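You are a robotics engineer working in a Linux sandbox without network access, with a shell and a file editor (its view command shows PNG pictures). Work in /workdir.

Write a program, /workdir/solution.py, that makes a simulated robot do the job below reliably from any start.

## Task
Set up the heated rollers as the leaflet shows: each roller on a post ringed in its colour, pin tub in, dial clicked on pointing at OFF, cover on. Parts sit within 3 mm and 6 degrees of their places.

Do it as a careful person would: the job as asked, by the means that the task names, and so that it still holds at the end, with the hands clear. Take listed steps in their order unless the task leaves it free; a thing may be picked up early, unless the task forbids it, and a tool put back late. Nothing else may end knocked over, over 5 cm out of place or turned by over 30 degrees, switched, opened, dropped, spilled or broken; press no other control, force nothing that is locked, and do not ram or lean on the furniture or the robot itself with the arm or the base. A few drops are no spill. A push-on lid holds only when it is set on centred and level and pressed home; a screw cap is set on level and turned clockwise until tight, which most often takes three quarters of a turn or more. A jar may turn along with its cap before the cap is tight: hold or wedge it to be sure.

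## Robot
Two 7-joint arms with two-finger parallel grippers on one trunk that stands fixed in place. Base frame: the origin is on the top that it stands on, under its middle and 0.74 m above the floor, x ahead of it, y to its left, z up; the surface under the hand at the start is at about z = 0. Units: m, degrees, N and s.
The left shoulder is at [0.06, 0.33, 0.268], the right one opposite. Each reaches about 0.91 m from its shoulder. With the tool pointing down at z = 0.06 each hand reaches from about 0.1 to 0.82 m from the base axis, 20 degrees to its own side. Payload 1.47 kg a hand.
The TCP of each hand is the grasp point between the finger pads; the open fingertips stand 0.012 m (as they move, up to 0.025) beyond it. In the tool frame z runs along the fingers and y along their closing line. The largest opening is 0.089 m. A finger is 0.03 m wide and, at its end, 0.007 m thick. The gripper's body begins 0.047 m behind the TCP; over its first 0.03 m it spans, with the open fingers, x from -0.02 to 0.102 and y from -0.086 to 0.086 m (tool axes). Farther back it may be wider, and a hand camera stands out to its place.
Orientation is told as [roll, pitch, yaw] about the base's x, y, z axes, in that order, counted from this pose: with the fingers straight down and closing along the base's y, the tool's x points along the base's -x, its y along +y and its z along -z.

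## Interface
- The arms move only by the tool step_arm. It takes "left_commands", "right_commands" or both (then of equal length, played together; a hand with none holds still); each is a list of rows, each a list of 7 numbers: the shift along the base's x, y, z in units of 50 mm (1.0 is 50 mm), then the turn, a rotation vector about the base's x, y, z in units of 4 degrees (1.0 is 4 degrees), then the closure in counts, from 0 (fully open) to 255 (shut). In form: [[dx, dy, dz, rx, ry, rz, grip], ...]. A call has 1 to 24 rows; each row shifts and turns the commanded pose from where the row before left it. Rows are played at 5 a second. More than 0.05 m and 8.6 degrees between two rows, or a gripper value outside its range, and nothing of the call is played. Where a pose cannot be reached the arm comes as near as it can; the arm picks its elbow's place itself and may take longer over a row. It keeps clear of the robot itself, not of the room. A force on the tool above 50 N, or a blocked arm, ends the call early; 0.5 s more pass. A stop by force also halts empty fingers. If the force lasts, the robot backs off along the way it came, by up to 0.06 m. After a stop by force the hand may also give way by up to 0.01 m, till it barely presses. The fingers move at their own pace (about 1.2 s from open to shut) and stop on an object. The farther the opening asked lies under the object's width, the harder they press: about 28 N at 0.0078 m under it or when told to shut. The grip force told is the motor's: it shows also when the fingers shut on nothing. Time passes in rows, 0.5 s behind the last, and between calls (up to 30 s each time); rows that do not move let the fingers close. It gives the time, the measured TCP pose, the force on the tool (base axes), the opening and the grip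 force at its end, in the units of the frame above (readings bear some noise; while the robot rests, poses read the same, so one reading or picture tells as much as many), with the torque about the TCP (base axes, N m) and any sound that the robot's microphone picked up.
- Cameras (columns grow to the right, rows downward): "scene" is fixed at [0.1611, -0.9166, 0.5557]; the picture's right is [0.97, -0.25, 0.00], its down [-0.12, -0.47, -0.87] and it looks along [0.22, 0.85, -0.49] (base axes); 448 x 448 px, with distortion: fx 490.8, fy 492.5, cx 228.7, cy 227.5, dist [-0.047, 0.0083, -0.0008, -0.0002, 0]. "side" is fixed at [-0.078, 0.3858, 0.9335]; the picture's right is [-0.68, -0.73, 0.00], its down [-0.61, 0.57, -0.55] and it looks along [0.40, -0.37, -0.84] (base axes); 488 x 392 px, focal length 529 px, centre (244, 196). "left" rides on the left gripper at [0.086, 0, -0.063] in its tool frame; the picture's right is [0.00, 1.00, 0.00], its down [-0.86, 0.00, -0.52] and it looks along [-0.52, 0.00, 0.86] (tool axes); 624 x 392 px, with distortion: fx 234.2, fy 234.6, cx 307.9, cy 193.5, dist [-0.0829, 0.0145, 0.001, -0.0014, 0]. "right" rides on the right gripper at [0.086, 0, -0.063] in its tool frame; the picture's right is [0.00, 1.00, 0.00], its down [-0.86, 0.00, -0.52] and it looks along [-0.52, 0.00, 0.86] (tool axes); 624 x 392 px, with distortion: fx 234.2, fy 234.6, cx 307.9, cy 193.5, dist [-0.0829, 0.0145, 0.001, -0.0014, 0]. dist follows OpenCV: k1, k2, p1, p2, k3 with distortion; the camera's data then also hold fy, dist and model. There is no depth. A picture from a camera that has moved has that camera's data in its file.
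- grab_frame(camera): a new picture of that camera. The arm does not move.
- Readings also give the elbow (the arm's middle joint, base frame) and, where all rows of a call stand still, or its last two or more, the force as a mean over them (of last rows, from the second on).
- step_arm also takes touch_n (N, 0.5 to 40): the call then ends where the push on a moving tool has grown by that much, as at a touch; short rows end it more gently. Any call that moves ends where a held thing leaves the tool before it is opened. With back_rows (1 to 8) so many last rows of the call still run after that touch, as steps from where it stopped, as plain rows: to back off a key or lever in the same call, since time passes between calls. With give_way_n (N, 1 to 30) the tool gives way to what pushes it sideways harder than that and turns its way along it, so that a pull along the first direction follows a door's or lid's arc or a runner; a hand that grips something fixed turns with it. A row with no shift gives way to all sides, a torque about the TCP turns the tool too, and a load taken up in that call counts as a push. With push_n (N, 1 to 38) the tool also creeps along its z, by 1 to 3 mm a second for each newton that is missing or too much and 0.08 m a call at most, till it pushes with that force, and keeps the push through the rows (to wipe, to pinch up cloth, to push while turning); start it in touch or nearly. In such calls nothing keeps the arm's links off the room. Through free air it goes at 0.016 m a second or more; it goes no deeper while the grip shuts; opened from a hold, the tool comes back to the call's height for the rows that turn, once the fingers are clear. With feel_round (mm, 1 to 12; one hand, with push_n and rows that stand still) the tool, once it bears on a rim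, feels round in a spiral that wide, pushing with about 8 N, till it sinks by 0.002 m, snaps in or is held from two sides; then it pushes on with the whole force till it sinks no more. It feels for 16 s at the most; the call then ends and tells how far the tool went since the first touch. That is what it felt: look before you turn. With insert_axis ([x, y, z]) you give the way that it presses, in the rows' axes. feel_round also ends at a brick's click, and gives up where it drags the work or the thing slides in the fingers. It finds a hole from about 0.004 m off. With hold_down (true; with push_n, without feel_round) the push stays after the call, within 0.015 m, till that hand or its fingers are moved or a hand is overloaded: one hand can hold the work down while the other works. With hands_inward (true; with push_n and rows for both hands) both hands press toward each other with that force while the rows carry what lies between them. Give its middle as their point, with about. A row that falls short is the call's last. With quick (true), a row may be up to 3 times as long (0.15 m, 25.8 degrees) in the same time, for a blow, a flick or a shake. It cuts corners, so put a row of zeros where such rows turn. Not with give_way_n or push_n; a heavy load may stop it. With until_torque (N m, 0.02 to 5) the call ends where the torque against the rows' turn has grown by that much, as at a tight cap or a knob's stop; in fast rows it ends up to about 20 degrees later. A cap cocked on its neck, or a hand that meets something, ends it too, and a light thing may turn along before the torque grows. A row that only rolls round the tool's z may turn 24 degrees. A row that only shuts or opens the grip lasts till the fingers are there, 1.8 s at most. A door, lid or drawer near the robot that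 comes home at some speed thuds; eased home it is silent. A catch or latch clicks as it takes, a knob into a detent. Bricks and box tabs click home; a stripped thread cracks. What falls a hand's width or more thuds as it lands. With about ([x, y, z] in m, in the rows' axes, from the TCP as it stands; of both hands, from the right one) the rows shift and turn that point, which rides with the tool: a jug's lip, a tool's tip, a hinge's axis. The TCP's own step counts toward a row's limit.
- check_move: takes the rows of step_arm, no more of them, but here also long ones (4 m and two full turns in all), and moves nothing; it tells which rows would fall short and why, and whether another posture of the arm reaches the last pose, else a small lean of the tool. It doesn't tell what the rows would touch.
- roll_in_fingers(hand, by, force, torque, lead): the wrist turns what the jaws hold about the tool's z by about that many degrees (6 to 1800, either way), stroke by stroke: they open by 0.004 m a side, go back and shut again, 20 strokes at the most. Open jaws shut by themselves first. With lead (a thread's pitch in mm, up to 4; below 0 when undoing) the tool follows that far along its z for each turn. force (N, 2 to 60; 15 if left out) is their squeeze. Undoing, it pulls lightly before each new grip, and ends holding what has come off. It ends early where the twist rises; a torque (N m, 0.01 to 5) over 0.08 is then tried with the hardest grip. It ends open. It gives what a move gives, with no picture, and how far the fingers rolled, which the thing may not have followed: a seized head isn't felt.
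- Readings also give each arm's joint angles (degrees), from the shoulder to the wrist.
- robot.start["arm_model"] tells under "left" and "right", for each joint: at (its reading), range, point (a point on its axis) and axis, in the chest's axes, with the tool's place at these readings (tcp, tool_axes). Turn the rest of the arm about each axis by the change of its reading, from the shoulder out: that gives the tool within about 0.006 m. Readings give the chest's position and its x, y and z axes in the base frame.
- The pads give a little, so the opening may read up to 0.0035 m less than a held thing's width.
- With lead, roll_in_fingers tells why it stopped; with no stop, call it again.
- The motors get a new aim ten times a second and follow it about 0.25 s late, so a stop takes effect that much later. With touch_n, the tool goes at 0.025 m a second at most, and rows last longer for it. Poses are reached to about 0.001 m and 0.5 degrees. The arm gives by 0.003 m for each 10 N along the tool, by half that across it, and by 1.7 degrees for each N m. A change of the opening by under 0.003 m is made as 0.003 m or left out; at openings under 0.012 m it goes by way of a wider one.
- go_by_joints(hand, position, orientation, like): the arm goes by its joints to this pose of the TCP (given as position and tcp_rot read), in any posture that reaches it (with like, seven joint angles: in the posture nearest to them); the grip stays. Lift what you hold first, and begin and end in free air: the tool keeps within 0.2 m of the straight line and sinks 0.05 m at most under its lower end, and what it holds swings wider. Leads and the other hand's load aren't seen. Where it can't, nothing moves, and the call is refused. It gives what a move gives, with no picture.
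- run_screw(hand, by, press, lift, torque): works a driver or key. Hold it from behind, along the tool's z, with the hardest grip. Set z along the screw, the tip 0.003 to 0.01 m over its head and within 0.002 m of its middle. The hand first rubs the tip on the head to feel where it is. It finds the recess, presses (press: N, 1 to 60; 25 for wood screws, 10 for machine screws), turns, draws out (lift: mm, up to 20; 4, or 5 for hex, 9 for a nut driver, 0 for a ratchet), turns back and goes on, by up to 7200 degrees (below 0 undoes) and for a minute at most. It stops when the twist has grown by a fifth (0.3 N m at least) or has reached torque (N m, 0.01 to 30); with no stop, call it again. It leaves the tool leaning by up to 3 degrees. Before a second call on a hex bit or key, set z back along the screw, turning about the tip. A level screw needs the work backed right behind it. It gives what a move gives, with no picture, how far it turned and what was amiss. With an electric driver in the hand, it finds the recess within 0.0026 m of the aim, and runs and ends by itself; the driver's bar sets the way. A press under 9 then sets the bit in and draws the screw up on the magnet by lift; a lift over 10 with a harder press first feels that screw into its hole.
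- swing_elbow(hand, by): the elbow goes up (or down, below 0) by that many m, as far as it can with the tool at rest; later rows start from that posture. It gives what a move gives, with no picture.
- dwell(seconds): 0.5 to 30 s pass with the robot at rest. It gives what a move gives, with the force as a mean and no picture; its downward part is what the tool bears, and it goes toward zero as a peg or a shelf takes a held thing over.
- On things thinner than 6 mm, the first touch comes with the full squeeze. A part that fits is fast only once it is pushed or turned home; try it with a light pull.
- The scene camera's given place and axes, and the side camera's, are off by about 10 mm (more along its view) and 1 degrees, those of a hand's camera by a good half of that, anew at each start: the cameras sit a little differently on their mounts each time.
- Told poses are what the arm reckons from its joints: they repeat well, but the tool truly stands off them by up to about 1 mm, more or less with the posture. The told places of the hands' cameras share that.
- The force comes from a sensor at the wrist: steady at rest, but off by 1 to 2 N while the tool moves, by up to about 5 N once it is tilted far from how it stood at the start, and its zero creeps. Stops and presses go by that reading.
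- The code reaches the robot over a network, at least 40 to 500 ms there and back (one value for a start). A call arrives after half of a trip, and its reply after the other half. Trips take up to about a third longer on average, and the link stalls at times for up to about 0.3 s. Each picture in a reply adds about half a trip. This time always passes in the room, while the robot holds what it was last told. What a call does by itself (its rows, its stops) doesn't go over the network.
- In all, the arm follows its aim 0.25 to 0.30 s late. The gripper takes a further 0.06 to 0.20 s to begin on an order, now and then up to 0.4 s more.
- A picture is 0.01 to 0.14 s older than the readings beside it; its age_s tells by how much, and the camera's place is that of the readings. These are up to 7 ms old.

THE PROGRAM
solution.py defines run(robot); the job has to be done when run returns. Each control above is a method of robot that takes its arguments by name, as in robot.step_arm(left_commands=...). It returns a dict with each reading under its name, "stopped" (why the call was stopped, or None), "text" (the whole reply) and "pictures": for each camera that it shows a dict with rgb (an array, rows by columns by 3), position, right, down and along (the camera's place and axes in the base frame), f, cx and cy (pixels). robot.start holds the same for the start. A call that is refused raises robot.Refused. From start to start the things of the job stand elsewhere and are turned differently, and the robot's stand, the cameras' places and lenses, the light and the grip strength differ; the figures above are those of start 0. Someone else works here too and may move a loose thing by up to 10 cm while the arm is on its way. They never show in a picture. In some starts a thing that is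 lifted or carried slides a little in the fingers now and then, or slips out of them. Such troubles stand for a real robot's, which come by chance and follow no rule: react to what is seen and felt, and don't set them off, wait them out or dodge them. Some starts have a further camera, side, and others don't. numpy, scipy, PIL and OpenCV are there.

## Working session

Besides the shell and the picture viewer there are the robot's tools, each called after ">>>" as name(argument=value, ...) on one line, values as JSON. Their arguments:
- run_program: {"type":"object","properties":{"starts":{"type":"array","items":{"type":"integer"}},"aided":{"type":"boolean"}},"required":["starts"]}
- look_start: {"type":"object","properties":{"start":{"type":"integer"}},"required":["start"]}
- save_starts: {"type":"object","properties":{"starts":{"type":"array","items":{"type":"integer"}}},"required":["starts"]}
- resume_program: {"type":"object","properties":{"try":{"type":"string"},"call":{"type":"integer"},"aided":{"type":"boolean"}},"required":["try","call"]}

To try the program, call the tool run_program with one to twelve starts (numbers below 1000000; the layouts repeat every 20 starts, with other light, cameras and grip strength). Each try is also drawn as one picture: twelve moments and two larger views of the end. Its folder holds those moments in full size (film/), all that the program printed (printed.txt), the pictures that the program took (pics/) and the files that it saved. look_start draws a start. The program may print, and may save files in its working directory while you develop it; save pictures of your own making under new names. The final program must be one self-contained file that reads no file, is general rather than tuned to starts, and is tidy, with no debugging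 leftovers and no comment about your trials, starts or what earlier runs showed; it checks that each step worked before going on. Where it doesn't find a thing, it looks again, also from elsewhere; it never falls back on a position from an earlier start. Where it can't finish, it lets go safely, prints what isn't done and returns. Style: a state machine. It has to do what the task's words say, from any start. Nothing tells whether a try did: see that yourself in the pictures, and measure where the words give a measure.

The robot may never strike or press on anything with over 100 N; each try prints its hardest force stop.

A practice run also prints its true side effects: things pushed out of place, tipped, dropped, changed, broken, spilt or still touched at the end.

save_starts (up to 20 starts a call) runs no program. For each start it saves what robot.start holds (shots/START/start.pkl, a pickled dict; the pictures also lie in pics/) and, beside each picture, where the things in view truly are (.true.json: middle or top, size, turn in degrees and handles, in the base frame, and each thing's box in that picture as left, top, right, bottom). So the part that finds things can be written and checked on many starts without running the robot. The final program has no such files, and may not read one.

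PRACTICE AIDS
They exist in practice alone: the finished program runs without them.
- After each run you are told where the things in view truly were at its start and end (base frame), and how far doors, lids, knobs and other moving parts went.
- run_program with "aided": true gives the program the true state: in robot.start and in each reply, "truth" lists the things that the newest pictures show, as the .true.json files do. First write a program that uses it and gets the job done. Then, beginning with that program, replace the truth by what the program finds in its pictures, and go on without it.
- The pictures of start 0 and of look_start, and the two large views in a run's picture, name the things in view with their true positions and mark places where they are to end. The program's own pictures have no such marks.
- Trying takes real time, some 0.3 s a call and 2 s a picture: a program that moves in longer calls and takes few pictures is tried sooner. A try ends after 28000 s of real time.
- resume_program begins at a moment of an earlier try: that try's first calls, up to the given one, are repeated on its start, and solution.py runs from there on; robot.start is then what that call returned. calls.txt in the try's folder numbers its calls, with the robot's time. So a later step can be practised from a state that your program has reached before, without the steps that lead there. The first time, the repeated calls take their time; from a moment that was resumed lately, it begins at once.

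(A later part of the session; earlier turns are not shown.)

```bash
cd /workdir/dev; cat src/30_view.py src/40_heater.py
```

```text
# ---------------------------------------------------------------- pictures

HUES = {"pink": (336, 19, 0.24), "purple": (266, 24, 0.28), "teal": (181, 24, 0.26),
        "yellow": (45, 10, 0.60), "wood": (29, 13, 0.25), "blue": (220, 15, 0.55)}


def ramp(value, low, high):
    return np.clip((value - low) / (high - low), 0, 1)


def neutral_gain(pictures):
    """Channel gains that turn the pale parts of these pictures grey."""
    pixels = np.concatenate([picture["rgb"][::3, ::3].reshape(-1, 3) for picture in pictures]) / 255
    top = pixels.max(1)
    pale = pixels[(top > 0.5) & (top < 0.98) & (top - pixels.min(1) < 0.25 * top)]
    if len(pale) < 100:
        return np.ones(3)
    return 1 / np.median(pale / pale.mean(1, keepdims=True), axis=0)


class Camera:
    """What is learnt about one hand camera: its colour cast and how it truly sits on its mount."""

    def __init__(self, gain):
        self.gain = gain
        self.correction = np.zeros(6)
        self.calibrated = False


class View:
    """One picture of a hand camera. tool is the TCP's pose; links are the robot's solids that may show in it."""

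    def __init__(self, picture, camera, tool, opening, links=()):
        self.camera, self.tool, self.opening, self.links = camera, tool, opening, links
        self.rgb = picture["rgb"]
        axes = np.c_[picture["right"], picture["down"], picture["along"]]
        self.told = Pose(picture["position"], Rotation.from_matrix(axes).as_matrix())
        self.focal = np.array([picture["f"], picture.get("fy", picture["f"])], float)
        self.centre = np.array([picture["cx"], picture["cy"]], float)
        self.dist = np.array(picture.get("dist", np.zeros(5)), float)
        self.size = np.array(self.rgb.shape[1::-1])
        self.cache = {}

    def eye(self, correction=None):
        correction = self.camera.correction if correction is None else correction
        return self.told @ Pose(correction[:3], turn(correction[3:]))

    def project(self, points, eye=None):
        q = (eye or self.eye()).local(points)
        depth = np.maximum(q[..., 2], 1e-3)
        x, y = q[..., 0] / depth, q[..., 1] / depth
        k1, k2, p1, p2, k3 = self.dist
        r = np.minimum(x * x + y * y, 4.0)
        bend = 1 + r * (k1 + r * (k2 + r * k3))
        return np.stack([x * bend + 2 * p1 * x * y + p2 * (r + 2 * x * x),
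                         y * bend + p1 * (r + 2 * y * y) + 2 * p2 * x * y], -1) * self.focal + self.centre

    def on_level(self, pixels, z):
        """Where the pixels' lines of sight meet the height z."""
        matrix = np.array([[self.focal[0], 0, self.centre[0]], [0, self.focal[1], self.centre[1]], [0, 0, 1]])
        plain = cv2.undistortPoints(np.array(pixels, float).reshape(-1, 1, 2), matrix, self.dist).reshape(-1, 2)
        eye = self.eye()
        rays = np.c_[plain, np.ones(len(plain))] @ eye.R.T
        return eye.p + rays * ((z - eye.p[2]) / np.minimum(rays[:, 2], -1e-3))[:, None]

    def channel(self, name):
        if name not in self.cache:
            self.cache[name] = self.compute(name).astype(np.float32)
        return self.cache[name]

    def compute(self, name):
        if name == "colour":
            return self.rgb / 255 * self.camera.gain
        if name == "hsv":
            return cv2.cvtColor(cv2.GaussianBlur(self.channel("colour"), (0, 0), 0.7), cv2.COLOR_RGB2HSV)
        hue, saturation, value = self.channel("hsv").transpose(2, 0, 1)
        if name == "white":
            return value * (1 - saturation)
        if name == "dark":
            return -0.5 * np.log(value + 0.06)
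        if name == "grey":
            return ramp(saturation, 0.36, 0.26) * ramp(value, 0.1, 0.16)
        if name == "roller":
            return np.max([self.channel(colour) for colour in ("pink", "purple", "teal")], 0)
        if name == "pale":
            return self.channel("grey") * ramp(value, 0.55, 0.7)
        if name == "black":
            dark = cv2.morphologyEx(self.channel("dark"), cv2.MORPH_CLOSE, np.ones((5, 5)))
            return ramp(cv2.morphologyEx(dark, cv2.MORPH_TOPHAT, np.ones((51, 51))), 0.1, 0.25)
        if name == "spark":
            return cv2.morphologyEx(self.channel("white"), cv2.MORPH_TOPHAT, np.ones((7, 7)))
        middle, spread, least = HUES[name]
        off = np.abs((hue - middle + 180) % 360 - 180)
        return (ramp(off, spread + 4, spread - 4) * ramp(saturation, least - 0.06, least + 0.06)
                * ramp(value, 0.05, 0.10))

    def free(self):
        """1 where the picture is neither hidden by the robot nor at its border."""
        key = ("free", self.camera.calibrated)
        if key not in self.cache:
            rows, columns = self.size[::-1] // 8
            ground = self.on_level(grid(np.arange(rows), np.arange(columns))[:, ::-1] * 8 + 3.5, 0)
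            hidden = np.zeros(len(ground), bool)
            for link in self.links:
                hidden |= crosses(link, ground, self.eye().p, 0)
            mask = cv2.resize(np.uint8(~hidden).reshape(rows, columns), tuple(self.size), 0, 0, 0, cv2.INTER_NEAREST)
            for solid in finger_solids(self.opening) + PALM_SOLIDS:
                pixels = np.clip(self.project(self.tool.at(solid.corners())), -2000, 2000)
                cv2.fillConvexPoly(mask, cv2.convexHull(np.round(pixels).astype(np.int32)), 0)
            width = 5 if self.camera.calibrated else 41
            mask = cv2.erode(mask, np.ones((width, width), np.uint8))
            mask[:3], mask[-3:], mask[:, :3], mask[:, -3:] = 0, 0, 0, 0
            self.cache[key] = mask.astype(np.float32)
        return self.cache[key]

    def read(self, name, points):
        return sample(self.channel(name), self.project(points))

    def sees(self, points, solids=(), margin=0.0005):
        """Which points lie in the picture with none of the solids before them."""
        seen = sample(self.free(), self.project(points)) > 0.99
        eye = self.eye().p
        for solid in solids:
            index = np.flatnonzero(seen)
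            if len(index):
                seen[index] = ~crosses(solid, points[index], eye, margin)
        return seen


def crosses(solid, points, eye, margin):
    """Whether the lines from the points to the eye pass through the solid."""
    start, end = solid.pose.local(points), solid.pose.local(eye)
    along = end - start
    along[np.abs(along) < 1e-9] = 1e-9
    round_solid = isinstance(solid, Cylinder)
    half = (solid.half[[0, 0, 1]] if round_solid else solid.half) + margin
    first, second = (-half - start) / along, (half - start) / along
    enter, leave = np.minimum(first, second).max(1), np.maximum(first, second).min(1)
    if round_solid:
        a, b = (along[:, :2] ** 2).sum(1), (along[:, :2] * start[:, :2]).sum(1)
        root = np.sqrt(np.maximum(b * b - a * ((start[:, :2] ** 2).sum(1) - half[0] ** 2), 0))
        enter, leave = np.maximum(enter, (-b - root) / a), np.minimum(leave, (-b + root) / a)
    return np.maximum(enter, 0.002 / np.linalg.norm(along, axis=1)) < np.minimum(leave, 1)


def sample(image, pixels):
    flat = np.clip(pixels.reshape(-1, 2), -9, 9999).astype(np.float32)
    count = len(flat)
    flat = np.concatenate([flat, np.zeros((1024 - count % 1024, 2), np.float32)]).reshape(-1, 1024, 2)
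    values = cv2.remap(image, flat, None, cv2.INTER_LINEAR, borderMode=cv2.BORDER_REPLICATE)
    return values.reshape((-1,) + image.shape[2:])[:count].reshape(pixels.shape[:-1] + image.shape[2:])


class Outline:
    """Points on a thing's edge in its own frame, with the edge's direction, the way out of it,
    and the channel that is higher inside than outside."""

    def __init__(self, points, tangents, outward, channel):
        self.points, self.channel = points, channel
        self.tangents = np.broadcast_to(tangents, points.shape)
        self.outward = np.broadcast_to(outward, points.shape)


def disc_outline(centre, radius, channel, count=24):
    ring = circle(count)
    return Outline(centre + ring * radius, np.cross(UP, ring), ring, channel)


def line_outline(start, end, outward, channel, count):
    share = np.linspace(0.06, 0.94, count)[:, None]
    return Outline(start + share * (end - start), unit(end - start), np.array(outward, float), channel)


def cylinder_outlines(eye, radius, low, high, channel, ends=(True, True)):
    """The silhouette of a cylinder on the z axis as seen from eye."""
    ring = circle(28)
    facing = ring @ eye > radius
    outlines = []
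    for z, sign, wanted in ((low, -1, ends[0]), (high, 1, ends[1])):
        rim = ring[facing != (sign * (eye[2] - z) > 0)]
        if wanted and len(rim):
            outlines.append(Outline(rim * radius + UP * z, np.cross(UP, rim), rim + sign * UP, channel))
    distance = np.hypot(eye[0], eye[1])
    if distance > radius * 1.05:
        for sign in (-1, 1):
            side = turn(UP * sign * np.arccos(radius / distance)) @ unit([eye[0], eye[1], 0])
            count = int(np.clip((high - low) / 0.005, 3, 12))
            outlines.append(line_outline(side * radius + UP * low, side * radius + UP * high, side, channel, count))
    return outlines


def box_outlines(eye, low, high, channel, spacing=0.004):
    """The silhouette of an upright box as seen from eye."""
    bounds = np.array([low, high], float)
    outlines = []
    for i, j, k in ((0, 1, 2), (1, 2, 0), (2, 0, 1)):
        for side_i, side_j in grid((0, 1), (0, 1)):
            outward, start = np.zeros(3), bounds[0].copy()
            outward[[i, j]] = 2 * side_i - 1, 2 * side_j - 1
            start[[i, j]] = bounds[side_i, i], bounds[side_j, j]
            facing = (eye - start) * outward > 0
            if facing[i] != facing[j]:
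                end = start.copy()
                end[k] = bounds[1, k]
                outlines.append(line_outline(start, end, outward, channel, int((end[k] - start[k]) / spacing) + 1))
    return outlines


def rectangle_outlines(frame, half, channel):
    """The edges of a rectangle that lies in the frame's x-y plane."""
    outlines = []
    for i, sign in grid((0, 1), (-1, 1)):
        outward, along = frame.R[:, i] * sign, frame.R[:, 1 - i] * half[1 - i]
        middle = frame.p + outward * half[i]
        outlines.append(line_outline(middle - along, middle + along, outward, channel, 24))
    return outlines


class Edges:
    """Where a view shows the edges that a thing at this pose should have, searched within reach pixels."""

    def __init__(self, view, pose, outlines, reach, solids=()):
        self.view = view
        points = np.concatenate([o.points for o in outlines] + [np.zeros((0, 3))])
        seen = view.sees(pose.at(points), solids) if len(points) else np.zeros(0, bool)
        self.expected = int(seen.sum())
        self.points, self.normals, self.targets = points[:0], np.zeros((0, 2)), np.zeros(0)
        if not self.expected:
            return
        points = points[seen]
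        tangents = np.concatenate([o.tangents for o in outlines])[seen]
        outward = np.concatenate([o.outward for o in outlines])[seen]
        channels = np.concatenate([[o.channel] * len(o.points) for o in outlines])[seen]
        pixels, ahead, beyond = view.project(pose.at([points, points + 1e-4 * tangents, points + 1e-4 * outward]))
        normals = unit((ahead - pixels)[:, ::-1] * (1, -1))
        normals *= np.where(((beyond - pixels) * normals).sum(1) < 0, -1, 1)[:, None]

        offsets = np.arange(-reach - 1.5, reach + 1.51, 0.5)
        lines = pixels[:, None] + offsets[:, None] * normals[:, None]
        profiles = np.zeros(lines.shape[:2])
        for name in np.unique(channels):
            profiles[channels == name] = sample(view.channel(name), lines[channels == name])
        offsets = offsets[3:-3]
        drop = profiles[:, :-6] + profiles[:, 1:-5] - profiles[:, 5:-1] - profiles[:, 6:]
        best = np.argmax(drop * (1 - 0.4 * (offsets / reach) ** 2), 1)
        strength = drop[np.arange(len(best)), best] / 2
        least = np.where(np.isin(channels, list(HUES)), 0.35, 0.07)

        # The colour's change across the edge, summed up, places it to a fraction of a pixel.
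        found = offsets[best]
        for _ in range(2):
            across = found[:, None] + np.arange(-2.25, 2.26, 0.5)
            colours = sample(view.channel("colour"), pixels[:, None] + across[..., None] * normals[:, None])
            outside = colours[:, -2:].mean(1, keepdims=True)
            change = colours[:, :2].mean(1, keepdims=True) - outside
            share = ((colours - outside) * change).sum(2) / ((change ** 2).sum(2) + 1e-6)
            found = found + np.clip(0.5 * share.sum(1) - 2.5, -1, 1)
        good = (strength > least) & (sample(view.free(), pixels + (found[:, None] + 1) * normals) > 0.99)
        self.points, self.normals = points[good], normals[good]
        self.targets = ((pixels * normals).sum(1) + found)[good]

    def misfit(self, pose, eye=None):
        return (self.view.project(pose.at(self.points), eye) * self.normals).sum(1) - self.targets


class Fit:
    """A pose drawn onto the edges of several views. support is the share of its outline that they show."""

    def __init__(self, pose, outlines, views, spread, solids=(), reaches=(6, 4, 2.5, 2), axes=np.eye(3), expected=None):
        """spread is how far the pose may be off the expected one, along and about the given axes."""
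        start = expected or pose

        def prior(step):
            return (start.step_to(pose.nudged(step)).reshape(2, 3) @ axes).ravel() / spread

        for reach in reaches:
            edges = [Edges(view, pose, outlines(pose.local(view.eye().p)), reach, solids) for view in views]
            step = solve_robust(lambda x: np.concatenate([e.misfit(pose.nudged(x)) for e in edges]),
                                np.zeros(6), prior, 0.6 * reach, 3)
            pose = pose.nudged(step)
        self.pose = pose
        self.hits = np.array([(np.abs(e.misfit(pose)) < 1.2).sum() for e in edges])
        self.expected = np.array([e.expected for e in edges])
        self.support = self.hits.sum() / max(self.expected.sum(), 12)


# ---------------------------------------------------------------- the heater

TABLE_LOW, TABLE_HIGH = np.array([-0.02, -0.9]), np.array([0.72, 0.9])
BOARD_TOP = 0.008

# The heater's frame lies on the table under its middle: x toward the controls, y toward the pink row.
BODY_HALF, BODY_TOP = np.array([0.1675, 0.1025]), 0.042
PLATE_MIDDLE, PLATE_HALF, PLATE_TOP = np.array([-0.0425, 0, 0]), np.array([0.115, 0.090]), 0.050
POST_TOP, POST_CHAMFER = 0.102, 0.0025
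POST_RADIUS = {"pink": 0.012, "purple": 0.009, "teal": 0.006}
RING_RADIUS = {"pink": 0.022, "purple": 0.019, "teal": 0.0155}
POSTS = ([("pink", PLATE_MIDDLE + (0.070 * k, 0.056, 0)) for k in (-1, 0, 1)]
         + [("purple", PLATE_MIDDLE + (0.056 * k, -0.002, 0)) for k in (-1.5, -0.5, 0.5, 1.5)]
         + [("teal", PLATE_MIDDLE + (0.056 * k, -0.058, 0)) for k in (-1.5, -0.5, 0.5, 1.5)])
WELL, WELL_RADIUS, WELL_TOP = np.array([0.123, 0.052, 0]), 0.028, 0.054
SPINDLE, SPINDLE_TOP = np.array([0.123, -0.050, 0]), 0.052
OFF_DIRECTION = Y_AXIS


def heater_solids(pose):
    solids = [Box(pose, np.r_[-BODY_HALF, 0], np.r_[BODY_HALF, BODY_TOP]),
              Box(pose @ Pose(PLATE_MIDDLE), np.r_[-PLATE_HALF, BODY_TOP], np.r_[PLATE_HALF, PLATE_TOP]),
              Cylinder(pose @ Pose(WELL), WELL_RADIUS, BODY_TOP, WELL_TOP),
              Cylinder(pose @ Pose(SPINDLE), 0.003, BODY_TOP, SPINDLE_TOP)]
    return solids + post_solids(pose)


def post_solids(pose, top=POST_TOP):
    return [Cylinder(pose @ Pose(place), POST_RADIUS[colour], PLATE_TOP, top) for colour, place in POSTS]


def heater_outlines(eye):
    outlines = []
    for colour, place in POSTS:
        outlines.append(disc_outline(place + UP * PLATE_TOP, RING_RADIUS[colour], colour))
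        tip = disc_outline(place + UP * (POST_TOP - POST_CHAMFER), POST_RADIUS[colour], "white", 16)
        far = tip.outward @ (eye - place) < 0
        outlines.append(Outline(tip.points[far], tip.tangents[far], tip.outward[far], "white"))
    for i, sign in grid((0, 1), (-1, 1)):
        outward, half = np.eye(3)[i] * sign, np.eye(3)[1 - i] * PLATE_HALF[1 - i]
        middle = PLATE_MIDDLE + outward * PLATE_HALF[i]
        middle = middle + UP * (BODY_TOP if (eye - middle) @ outward > 0 else PLATE_TOP - 0.001)
        outlines.append(line_outline(middle - half, middle + half, outward, "dark", 24))
    return outlines


class Chart:
    """A grid over the table on which views are laid out at some height."""

    def __init__(self, cell, low=TABLE_LOW, high=TABLE_HIGH):
        self.cell, self.low = cell, np.array(low, float)
        axes = [np.arange(a, b, cell) for a, b in zip(low, high)]
        self.shape = tuple(len(axis) for axis in axes)
        self.xy = grid(*axes)

    def lay(self, views, z, channel, best=False):
        """A channel's mean over the views that show each cell at height z, or its highest value."""
        points = np.c_[self.xy, np.full(len(self.xy), z)]
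        seen = np.array([view.sees(points) for view in views])
        values = np.array([view.read(channel, points) for view in views]) * seen
        chart = values.max(0) if best else values.sum(0) / np.maximum(seen.sum(0), 1)
        return chart.reshape(self.shape).astype(np.float32)

    def well_seen(self, views, z):
        points = np.c_[self.xy, np.full(len(self.xy), z)]
        seen = np.uint8(np.sum([view.sees(points) for view in views], 0) >= 2).reshape(self.shape)
        width = int(0.1 / self.cell)
        return cv2.erode(seen, np.ones((width, width), np.uint8), borderValue=0)

    def outside(self, solids, z):
        points = np.c_[self.xy, np.full(len(self.xy), z)]
        return (distances(solids, points) > 0.004).reshape(self.shape).astype(np.float32)

    def read(self, chart, points):
        return sample(chart, ((points[..., :2] - self.low) / self.cell)[..., ::-1])

    def matches(self, terms, yaws, allowed=1):
        """Yields scores and flat poses for a pattern, the best first.
        terms are (chart, points in the thing's frame, weight)."""
        scores = np.zeros((len(yaws),) + self.shape, np.float32)
        for score, yaw in zip(scores, yaws):
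            for chart, points, weight in terms:
                cells = np.round(points @ turn(UP * yaw).T / self.cell).astype(int)[:, :2]
                half = np.abs(cells).max()
                kernel = np.zeros((2 * half + 1, 2 * half + 1), np.float32)
                np.add.at(kernel, tuple((cells + half).T), weight / len(cells))
                score += cv2.filter2D(chart, -1, kernel, borderType=cv2.BORDER_CONSTANT)
        best, best_yaw = (scores.max(0) * allowed).ravel(), scores.argmax(0).ravel()
        while True:
            i = best.argmax()
            yield float(best[i]), Pose.flat(*self.xy[i], yaws[best_yaw[i]])
            best[np.linalg.norm(self.xy - self.xy[i], axis=1) < 0.025] = 0

    def match(self, terms, yaws):
        return next(self.matches(terms, yaws))


def spot_heater(views):
    """The heater's rough pose from the pattern of its rings, or None."""
    chart = Chart(0.004)
    terms = []
    for colour, radius in RING_RADIUS.items():
        seen = chart.lay(views, PLATE_TOP, colour)
        rings = [place + circle(8) * radius * 0.7 for other, place in POSTS if other == colour]
        terms.append((cv2.GaussianBlur(seen, (0, 0), 0.8), np.concatenate(rings), 1 / 3))
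    score, pose = chart.match(terms, np.radians(np.arange(0, 360, 3)))
    return pose if score > 0.3 else None


def fit_heater(pose, views, spread, solids=(), reaches=(6, 4, 2.5, 2)):
    return Fit(pose, heater_outlines, views, spread, post_solids(pose, POST_TOP - 0.006) + list(solids), reaches)


def calibrate(camera, views, pose, pose_spread):
    """Find how the camera sits on its mount from its views of the heater. Gives the heater's fit."""
    spread = np.r_[pose_spread, [0.006] * 3, [0.012] * 3] / 6
    state = np.r_[np.zeros(6), camera.correction]
    posts = post_solids(pose, POST_TOP - 0.006)
    for reach in (14, 10, 7, 4, 2.5, 2):
        now = pose.nudged(state[:6])
        camera.correction = state[6:]
        edges = [Edges(view, now, heater_outlines(now.local(view.eye().p)), reach, posts) for view in views]
        state = solve_robust(
            lambda x: np.concatenate([e.misfit(pose.nudged(x[:6]), e.view.eye(x[6:])) for e in edges]),
            state, lambda x: x / spread, 0.6 * reach)
        posts = post_solids(pose.nudged(state[:6]), POST_TOP - 0.006)
    camera.correction, camera.calibrated = state[6:], True
    return fit_heater(pose.nudged(state[:6]), views, [1e-4] * 6, reaches=(2,))
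```

```bash
cd /workdir/dev; cat src/45_room.py src/50_parts.py
```

```text
# ---------------------------------------------------------------- what else stands on the table

TABLE = Box(Pose(), (-0.5, -1.2, -0.2), (1, 1.2, 0))
BACK_WALL = Box(Pose(), (0.69, -1.2, 0), (1, 1.2, 1.2))
ANY_CLUTTER = [Box(Pose(), (0, -1, 0), (0.7, 1, 0.16)), Box(Pose(), (0.57, -0.45, 0), (0.7, 0.45, 0.27))]

# Half sizes and heights: of the bins with the colour and height of the cloth in them, and of the boards.
BINS = [((0.145, 0.115), 0.090, "pink", 0.16), ((0.150, 0.080), 0.050, "blue", 0.09)]
BOARDS = [(0.140, 0.125), (0.115, 0.125)]

# The leaflet's frame lies under the middle of its lower edge; the sheet leans back along x.
SHEET_HALF, SHEET_SLOPE = np.array([0.1485, 0.210]), np.radians(62)
SHEET = Pose(R=turn(-Y_AXIS * SHEET_SLOPE)) @ Pose((SHEET_HALF[0], 0, 0.002))
FLAT_SPREAD = np.array([0.01, 0.01, 1e-4, 1e-4, 1e-4, 0.05])


def border(half, out):
    """Points all round a rectangle, that far outside it."""
    return np.concatenate([edge.points for edge in rectangle_outlines(Pose(), np.add(half, out), None)])


def find_leaflet(views, chart, wood):
    foot = line_outline(-Y_AXIS * SHEET_HALF[1], Y_AXIS * SHEET_HALF[1], -X_AXIS, None, 40).points
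    ends = grid((0.01, 0.02, 0.03, 0.04), (-1, 1), (0,))
    behind = np.r_[foot + 0.008 * X_AXIS, foot + 0.04 * X_AXIS, ends * (1, SHEET_HALF[1] - 0.008, 0)]
    paper = chart.lay(views, 0.03, "pale") * chart.outside([BACK_WALL], 0.03)
    terms = [(wood, foot - 0.008 * X_AXIS, 0.3), (wood, ends * (1, SHEET_HALF[1] + 0.008, 0), 0.2),
             (wood, behind, -0.5), (paper, np.r_[foot + 0.03 * X_AXIS, foot + 0.07 * X_AXIS], 0.5)]
    score, pose = chart.match(terms, np.radians(np.arange(-24, 25, 1.5)))
    if score < 0.6:
        return ANY_CLUTTER[1:]
    pose = Fit(pose, lambda eye: rectangle_outlines(SHEET, SHEET_HALF, "white"), views, FLAT_SPREAD).pose
    return [Box(pose @ SHEET, np.r_[-SHEET_HALF, -0.02], np.r_[SHEET_HALF, 0]),
            Box(pose, (0.07, -SHEET_HALF[1], 0), (0.2, SHEET_HALF[1], 0.12))]


def find_bin(views, chart, wood, half, top, cloth, cloth_top):
    white = chart.lay(views, top, "white")
    inside = np.r_[border(half, -0.04), border(half, -0.06)]
    terms = [(white, border(half, -0.002), 1), (white, border(half, 0.008), -1), (wood, border(half, -0.008), -0.3),
             (wood, border(half, 0.008), 0.3), (chart.lay(views, top, cloth), inside, 0.4)]
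    score, pose = chart.match(terms, np.radians(np.arange(-12, 13, 3)))
    if score < 0.3:
        return []
    pose = Fit(pose, lambda eye: rectangle_outlines(Pose(UP * top), half, "white"), views, FLAT_SPREAD).pose
    half = np.array(half)
    return [Box(pose, np.r_[-half, 0], np.r_[half, top]), Box(pose, np.r_[0.03 - half, 0], np.r_[half - 0.03, cloth_top])]


def find_board(views, chart, wood, half, taken):
    grey = chart.lay(views, BOARD_TOP, "grey", best=True) * chart.outside(taken, 0.004) * (1 - wood)
    terms = [(grey, np.r_[border(half, -0.005), border(half, -0.03)], 0.7), (wood, border(half, 0.006), 0.3)]
    score, pose = chart.match(terms, np.radians(np.arange(-12, 13, 3)))
    return [Box(pose, np.r_[np.negative(half), 0], np.r_[half, BOARD_TOP])] if score > 0.7 else []


def find_furnishings(views, heater):
    """The solids of the leaflet and the bins, those of the boards, and places where the table is bare."""
    chart = Chart(0.004)
    wood = chart.lay(views, 0, "wood", best=True)
    tall = find_leaflet(views, chart, wood)
    for sizes in BINS:
        tall += find_bin(views, chart, wood, *sizes)
    boards = []
    for half in BOARDS:
        boards += find_board(views, chart, wood, half, tall + boards + heater_solids(heater))
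    places = grid(np.arange(0.12, 0.63, 0.03), np.arange(-0.57, 0.58, 0.03), [0.0])
    bare = chart.read(cv2.erode(cv2.medianBlur(wood, 5), np.ones((23, 23))), places) > 0.5
    on_board = distances(boards, places[:, None] + circle(8) * 0.045 + UP * 0.004).max(1) < 0
    return tall, boards, np.r_[places[bare], places[on_board] + UP * BOARD_TOP]


# ---------------------------------------------------------------- the parts

# A part's frame lies in the middle of its underside, with z toward its top and x toward its mark, if it has one.
RING = circle(8)
WORK_LOW, WORK_HIGH = np.array([0.03, -0.68]), np.array([0.68, 0.68])


class Kind:
    """A round part: its size, the colour channel that shows it, and where it belongs on the heater."""

    rolls, yaws = range(24), [0]

    def __init__(self, name, radius, height, channel, seats):
        self.name, self.radius, self.height, self.channel, self.seats = name, radius, height, channel, seats
        self.width = 2 * radius
        levels = np.linspace(0.004, height - 0.004, 5)
        self.core = np.concatenate([RING[k % 2::2] * radius * 0.6 + UP * z for k, z in enumerate(levels)])

    def solids(self, pose):
        return [Cylinder(pose, self.radius, 0, self.height)]

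    def outlines(self, eye):
        return cylinder_outlines(eye, self.radius, 0, self.height, self.channel)

    def doubt(self, view, points):
        """How far what the view shows at these points is neither for nor against this part being there."""
        return np.maximum(0, view.read("roller", points) - view.read(self.channel, points)) * 0.85

    def flipped(self, pose):
        return pose @ Pose(UP * self.height, turn(X_AXIS * np.pi))

    def end_patches(self, view, pose, solids, inner, outer):
        """For each end that the view shows well: 1 for the top or -1 for the underside, a weight, and
        the points of two circles on it."""
        eye = view.eye().p
        for sign, z in ((1, self.height), (-1, 0)):
            middle = pose.at(UP * z)
            facing = sign * pose.axis @ unit(eye - middle)
            pixels_per_mm = facing * view.focal[0] * 0.001 / np.linalg.norm(eye - middle)
            circles = pose.at([circle(24) * inner + UP * z, circle(24) * outer + UP * z])
            if pixels_per_mm > 0.25 and view.sees(circles.reshape(-1, 3), solids).mean() > 0.9:
                yield sign, pixels_per_mm, circles

    def top_pattern(self, chart, views, level):
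        """The chart terms that show such a part standing on this level, if its colour alone won't do."""
        return []

    def confirm(self, pose, views, solids):
        return presence(self, pose.at(self.core), views, solids)[0].mean() > 0.7

    def find_mark(self, pose, views, solids):
        """The pose turned about its axis so that x points at the part's mark; None if no mark is seen."""
        return pose


class Roller(Kind):
    DOT_RADIUS = 0.004

    def __init__(self, colour, radius):
        seats = [Pose(place + UP * PLATE_TOP) for other, place in POSTS if other == colour]
        super().__init__(colour + " roller", radius, 0.068, colour, seats)
        self.mouth = POST_TOP - PLATE_TOP

    def outlines(self, eye):
        dot = [disc_outline(UP * self.height, self.DOT_RADIUS, "white", 8)] if eye[2] > self.height + 0.04 else []
        return super().outlines(eye) + dot

    def top_evidence(self, pose, views, solids):
        """Above 0 if the closed end, with its white dot, is where the pose has the top."""
        evidence = 0
        for view in views:
            for sign, weight, circles in self.end_patches(view, pose, solids, 0.0015, 0.008):
                dot, rest = np.median(view.read("white", circles), axis=1)
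                evidence += sign * weight * np.clip((dot - rest - 0.12) / 0.12, -1, 1)
        return evidence


class Tub(Kind):
    BODY_RADIUS, LID_LOW, LABEL_HEIGHT = 0.023, 0.042, 0.033

    def __init__(self):
        super().__init__("pin tub", 0.024, 0.050, "yellow", [Pose(WELL + UP * BODY_TOP, turn(-UP * np.pi / 2))])
        self.mouth = WELL_TOP - BODY_TOP

    def outlines(self, eye):
        return (cylinder_outlines(eye, self.BODY_RADIUS, 0, self.LID_LOW, "yellow", (True, False))
                + cylinder_outlines(eye, self.radius, self.LID_LOW, self.height, "white"))

    def doubt(self, view, points):
        return view.read("pale", points) * 0.95

    def top_pattern(self, chart, views, level):
        white = chart.lay(views, level + self.height, "white")
        yellow = chart.lay(views, level + 0.01, "yellow", best=True)
        return [(white, np.r_[RING * 0.008, circle(16) * 0.019], 1), (white, circle(24) * 0.036, -1),
                (yellow, circle(16) * 0.018, 0.3)]

    def confirm(self, pose, views, solids):
        foot = pose.at(circle(24) * 0.02 + UP * 0.006)
        return np.max([view.read("yellow", foot) * view.sees(foot, solids) for view in views], 0).mean() > 0.15

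    def top_evidence(self, pose, views, solids):
        """Above 0 if the white lid is where the pose has the top."""
        evidence = 0
        for view in views:
            outward = unit(pose.local(view.eye().p) * (1, 1, 0)) * self.BODY_RADIUS
            bands = pose.at([outward + UP * 0.004, outward + UP * (self.height - 0.004)])
            if view.sees(bands, solids).all():
                evidence += 0.5 * (view.read("yellow", bands) @ (1, -1))
            for sign, weight, circles in self.end_patches(view, pose, solids, 0.005, 0.015):
                evidence += sign * weight * (1 - 2 * view.read("yellow", circles).mean())
        return evidence


class Dial(Kind):
    rolls = [0]

    def __init__(self):
        pointing = turn_between(X_AXIS, OFF_DIRECTION)
        super().__init__("dial", 0.0168, 0.018, "black", [Pose(SPINDLE + UP * BODY_TOP, pointing)])
        self.mouth = SPINDLE_TOP - BODY_TOP

    def outlines(self, eye):
        return cylinder_outlines(eye, self.radius, 0, self.height - 0.0005, "dark")

    def top_pattern(self, chart, views, level):
        dark, spark = (chart.lay(views, level + self.height, name) for name in ("dark", "spark"))
        return [(dark, np.r_[RING * 0.006, circle(16) * 0.012], 1), (dark, circle(24) * 0.028, -1),
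                (spark, circle(16) * 0.009, 3), (spark, circle(24) * 0.022, -3)]

    def confirm(self, pose, views, solids):
        return super().confirm(pose, views, solids) and self.top_evidence(pose, views, solids) > 0

    def top_evidence(self, pose, views, solids):
        """Above 0 if the white pointer is on the end where the pose has the top."""
        evidence = 0
        for view in views:
            for sign, weight, circles in self.end_patches(view, pose, solids, 0.008, 0.012):
                white = view.read("white", circles).mean(0)
                evidence += sign * weight * np.clip((white.max() - np.median(white) - 0.08) / 0.08, -1, 1)
        return evidence

    def find_mark(self, pose, views, solids):
        rays = circle(180)
        points = pose.at(rays[:, None] * np.linspace(0.007, 0.014, 6)[:, None] + UP * self.height)
        total, count = np.zeros((2, len(rays)))
        for view in views:
            if pose.axis @ unit(view.eye().p - pose.p) > 0.3:
                seen = view.sees(points.reshape(-1, 3), solids).reshape(points.shape[:2])
                weight = seen / np.linalg.norm(view.eye().p - pose.p) ** 2
                total += (view.read("white", points) * weight).sum(1)
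                count += weight.sum(1)
        if not count.any():
            return None
        white = np.where(count > 0, total / np.maximum(count, 1e-9) - np.median((total / count.clip(1e-9))[count > 0]), 0)
        if white.max() < 0.12:
            return None
        pointer = (np.maximum(0, white - 0.4 * white.max()) * (rays @ rays[white.argmax()] > 0.9)) @ rays
        return pose @ Pose(R=turn(UP * np.arctan2(pointer[1], pointer[0])))


class Cover(Kind):
    rolls, yaws = [0, 12], np.radians(np.arange(0, 180, 6))
    HALF, ROOF = np.array([0.120, 0.095]), 0.085
    HANDLE_LOW, HANDLE_HIGH = np.array([-0.0345, -0.0087, 0.085]), np.array([0.0345, 0.0087, 0.1125])

    def __init__(self):
        super().__init__("cover", 0.009, 0.113, "pale", [Pose(PLATE_MIDDLE + UP * BODY_TOP)])
        self.mouth = PLATE_TOP - BODY_TOP
        self.core = grid(np.linspace(-0.028, 0.028, 7), (-0.003, 0.003), (0.093, 0.106))

    def solids(self, pose):
        return [Box(pose, np.r_[-self.HALF, 0], np.r_[self.HALF, self.ROOF]),
                Box(pose, self.HANDLE_LOW, self.HANDLE_HIGH)]

    def outlines(self, eye):
        return box_outlines(eye, self.HANDLE_LOW, self.HANDLE_HIGH, "white")

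    def doubt(self, view, points):
        return np.zeros(points.shape[:-1])

    def top_pattern(self, chart, views, level):
        white = chart.lay(views, level + 0.104, "white")
        return [(white, self.core, 1), (white, border(self.HANDLE_HIGH[:2], 0.016), -1)]

    def top_evidence(self, pose, views, solids):
        return 9.0


ROLLERS = [Roller("pink", 0.019), Roller("purple", 0.016), Roller("teal", 0.0125)]
TUB, DIAL, COVER = Tub(), Dial(), Cover()
KINDS = ROLLERS + [TUB, DIAL, COVER]


def presence(kind, points, views, solids):
    """How far the views agree that the points lie within such a part, and how many views tell."""
    votes, voices = np.zeros((2, len(points)))
    for view in views:
        seen = view.sees(points, solids)
        votes += seen * view.read(kind.channel, points)
        voices += seen * (1 - kind.doubt(view, points))
    return votes / np.maximum(voices, 0.5), voices


def fit_part(kind, pose, views, solids, shift=0.006, lean=0.2, reaches=(6, 4, 2.5, 2)):
    return Fit(pose, kind.outlines, views, [shift] * 3 + [lean] * 3, solids, reaches)


def propose_anyhow(kind, views, solids, blocked):
    """Yields likely poses of a round part, from the space that the views agree to be filled by its colour.
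    The caller may add solids to blocked meanwhile."""
    cell, shape = 0.006, (108, 228, 24)
    points = grid(*[np.arange(n) for n in shape]) * cell + np.r_[WORK_LOW, cell / 2]
    coarse = points.reshape(shape + (3,))[1::3, 1::3, 1::3]
    share, voices = presence(kind, coarse.reshape(-1, 3), views, ())
    likely = binary_dilation(((share > 0.3) & (share * voices > 0.7)).reshape(coarse.shape[:3]), np.ones((3, 3, 3)))
    index = np.flatnonzero(np.kron(likely, np.ones((3, 3, 3), bool)))
    index = index[distances(solids, points[index]) > 0]
    share, voices = presence(kind, points[index], views, solids)
    filled = np.zeros(len(points))
    filled[index] = np.minimum(share, 1) * ramp(share * voices, 0.7, 1.5)
    index = index[filled[index] > 0.6]

    tilts = [np.eye(3)] + [turn(axis * np.radians(tilt)) for tilt in (20, 40, 60, 75, 90) for axis in circle(tilt // 4 + 2)]
    middle = UP * kind.height / 2
    offsets = np.round((kind.core - middle) @ np.transpose(tilts, (0, 2, 1)) / cell).astype(int)
    cells = np.stack(np.unravel_index(index, shape), 1)[:, None, None] + offsets
    scores = filled[np.ravel_multi_index(cells.T, shape, mode="clip")].T.mean(2)
    axis_z = np.array(tilts)[:, 2, 2]
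    lowest = points[index, 2:] - axis_z * kind.height / 2 - np.sqrt(1 - axis_z ** 2) * kind.radius
    scores -= 2 * np.clip(lowest, 0, 0.06) + 0.03 * (axis_z < 1) + (lowest < -0.005)
    best = scores.max(1, initial=0)
    for _ in range(len(kind.seats) + 8):
        best[distances(blocked, points[index]) < 0.6 * min(kind.radius, kind.height / 2)] = 0
        if best.max(initial=0) < 0.55:
            return
        i = best.argmax()
        best[np.linalg.norm(points[index] - points[index[i]], axis=1) < 0.012] = 0
        yield Pose(points[index[i]], tilts[scores[i].argmax()]) @ Pose(-middle)


def propose_standing(kind, views, solids):
    """Yields likely poses of a part that stands on the table, a board or the heater, from the look of its top."""
    chart = Chart(0.003, WORK_LOW - 0.05, WORK_HIGH + 0.05)
    proposals = []
    for level in (BOARD_TOP * 0.7, BODY_TOP + 0.002):
        terms = kind.top_pattern(chart, views, level)
        if terms:
            allowed = chart.outside(solids, level + 0.013) * chart.well_seen(views, level + kind.height)
            proposals += [(score, pose.shifted(UP * level))
                          for score, pose in islice(chart.matches(terms, kind.yaws, allowed), 4) if score > 0.12]
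    yield from (pose for _, pose in sorted(proposals, key=lambda proposal: -proposal[0]))


def find_parts(kind, count, views, solids, others):
    """Up to count poses of such parts. solids may hide them; others are the solids of the parts already known."""
    found, blocked = [], list(others)
    proposals = propose_standing(kind, views, solids)
    if kind is not COVER:
        proposals = chain(proposals, propose_anyhow(kind, views, solids, blocked))
    for pose in proposals:
        around = solids + blocked
        pose = fit_part(kind, pose, views, around, lean=0.05, reaches=(7, 5, 3)).pose
        if kind.top_evidence(pose, views, around) < 0:
            pose = kind.flipped(pose)
        fit = fit_part(kind, pose, views, around, reaches=(4, 3, 2, 2))
        core = fit.pose.at(kind.core)
        log(kind.name, fit.pose.at(UP*kind.height/2), '%.0f sup %.2f' % (fit.pose.tilt, fit.support), (fit.hits >= 8).sum(), 'ev %.1f' % kind.top_evidence(fit.pose, views, around), kind.confirm(fit.pose, views, solids))
        if (fit.support > 0.45 and (fit.hits >= 8).sum() >= 2 and kind.confirm(fit.pose, views, solids)
                and distances(blocked + [TABLE], core).min() > 0):
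            found.append(fit.pose)
            blocked += kind.solids(fit.pose)
            if len(found) == count:
                break
    return found
```

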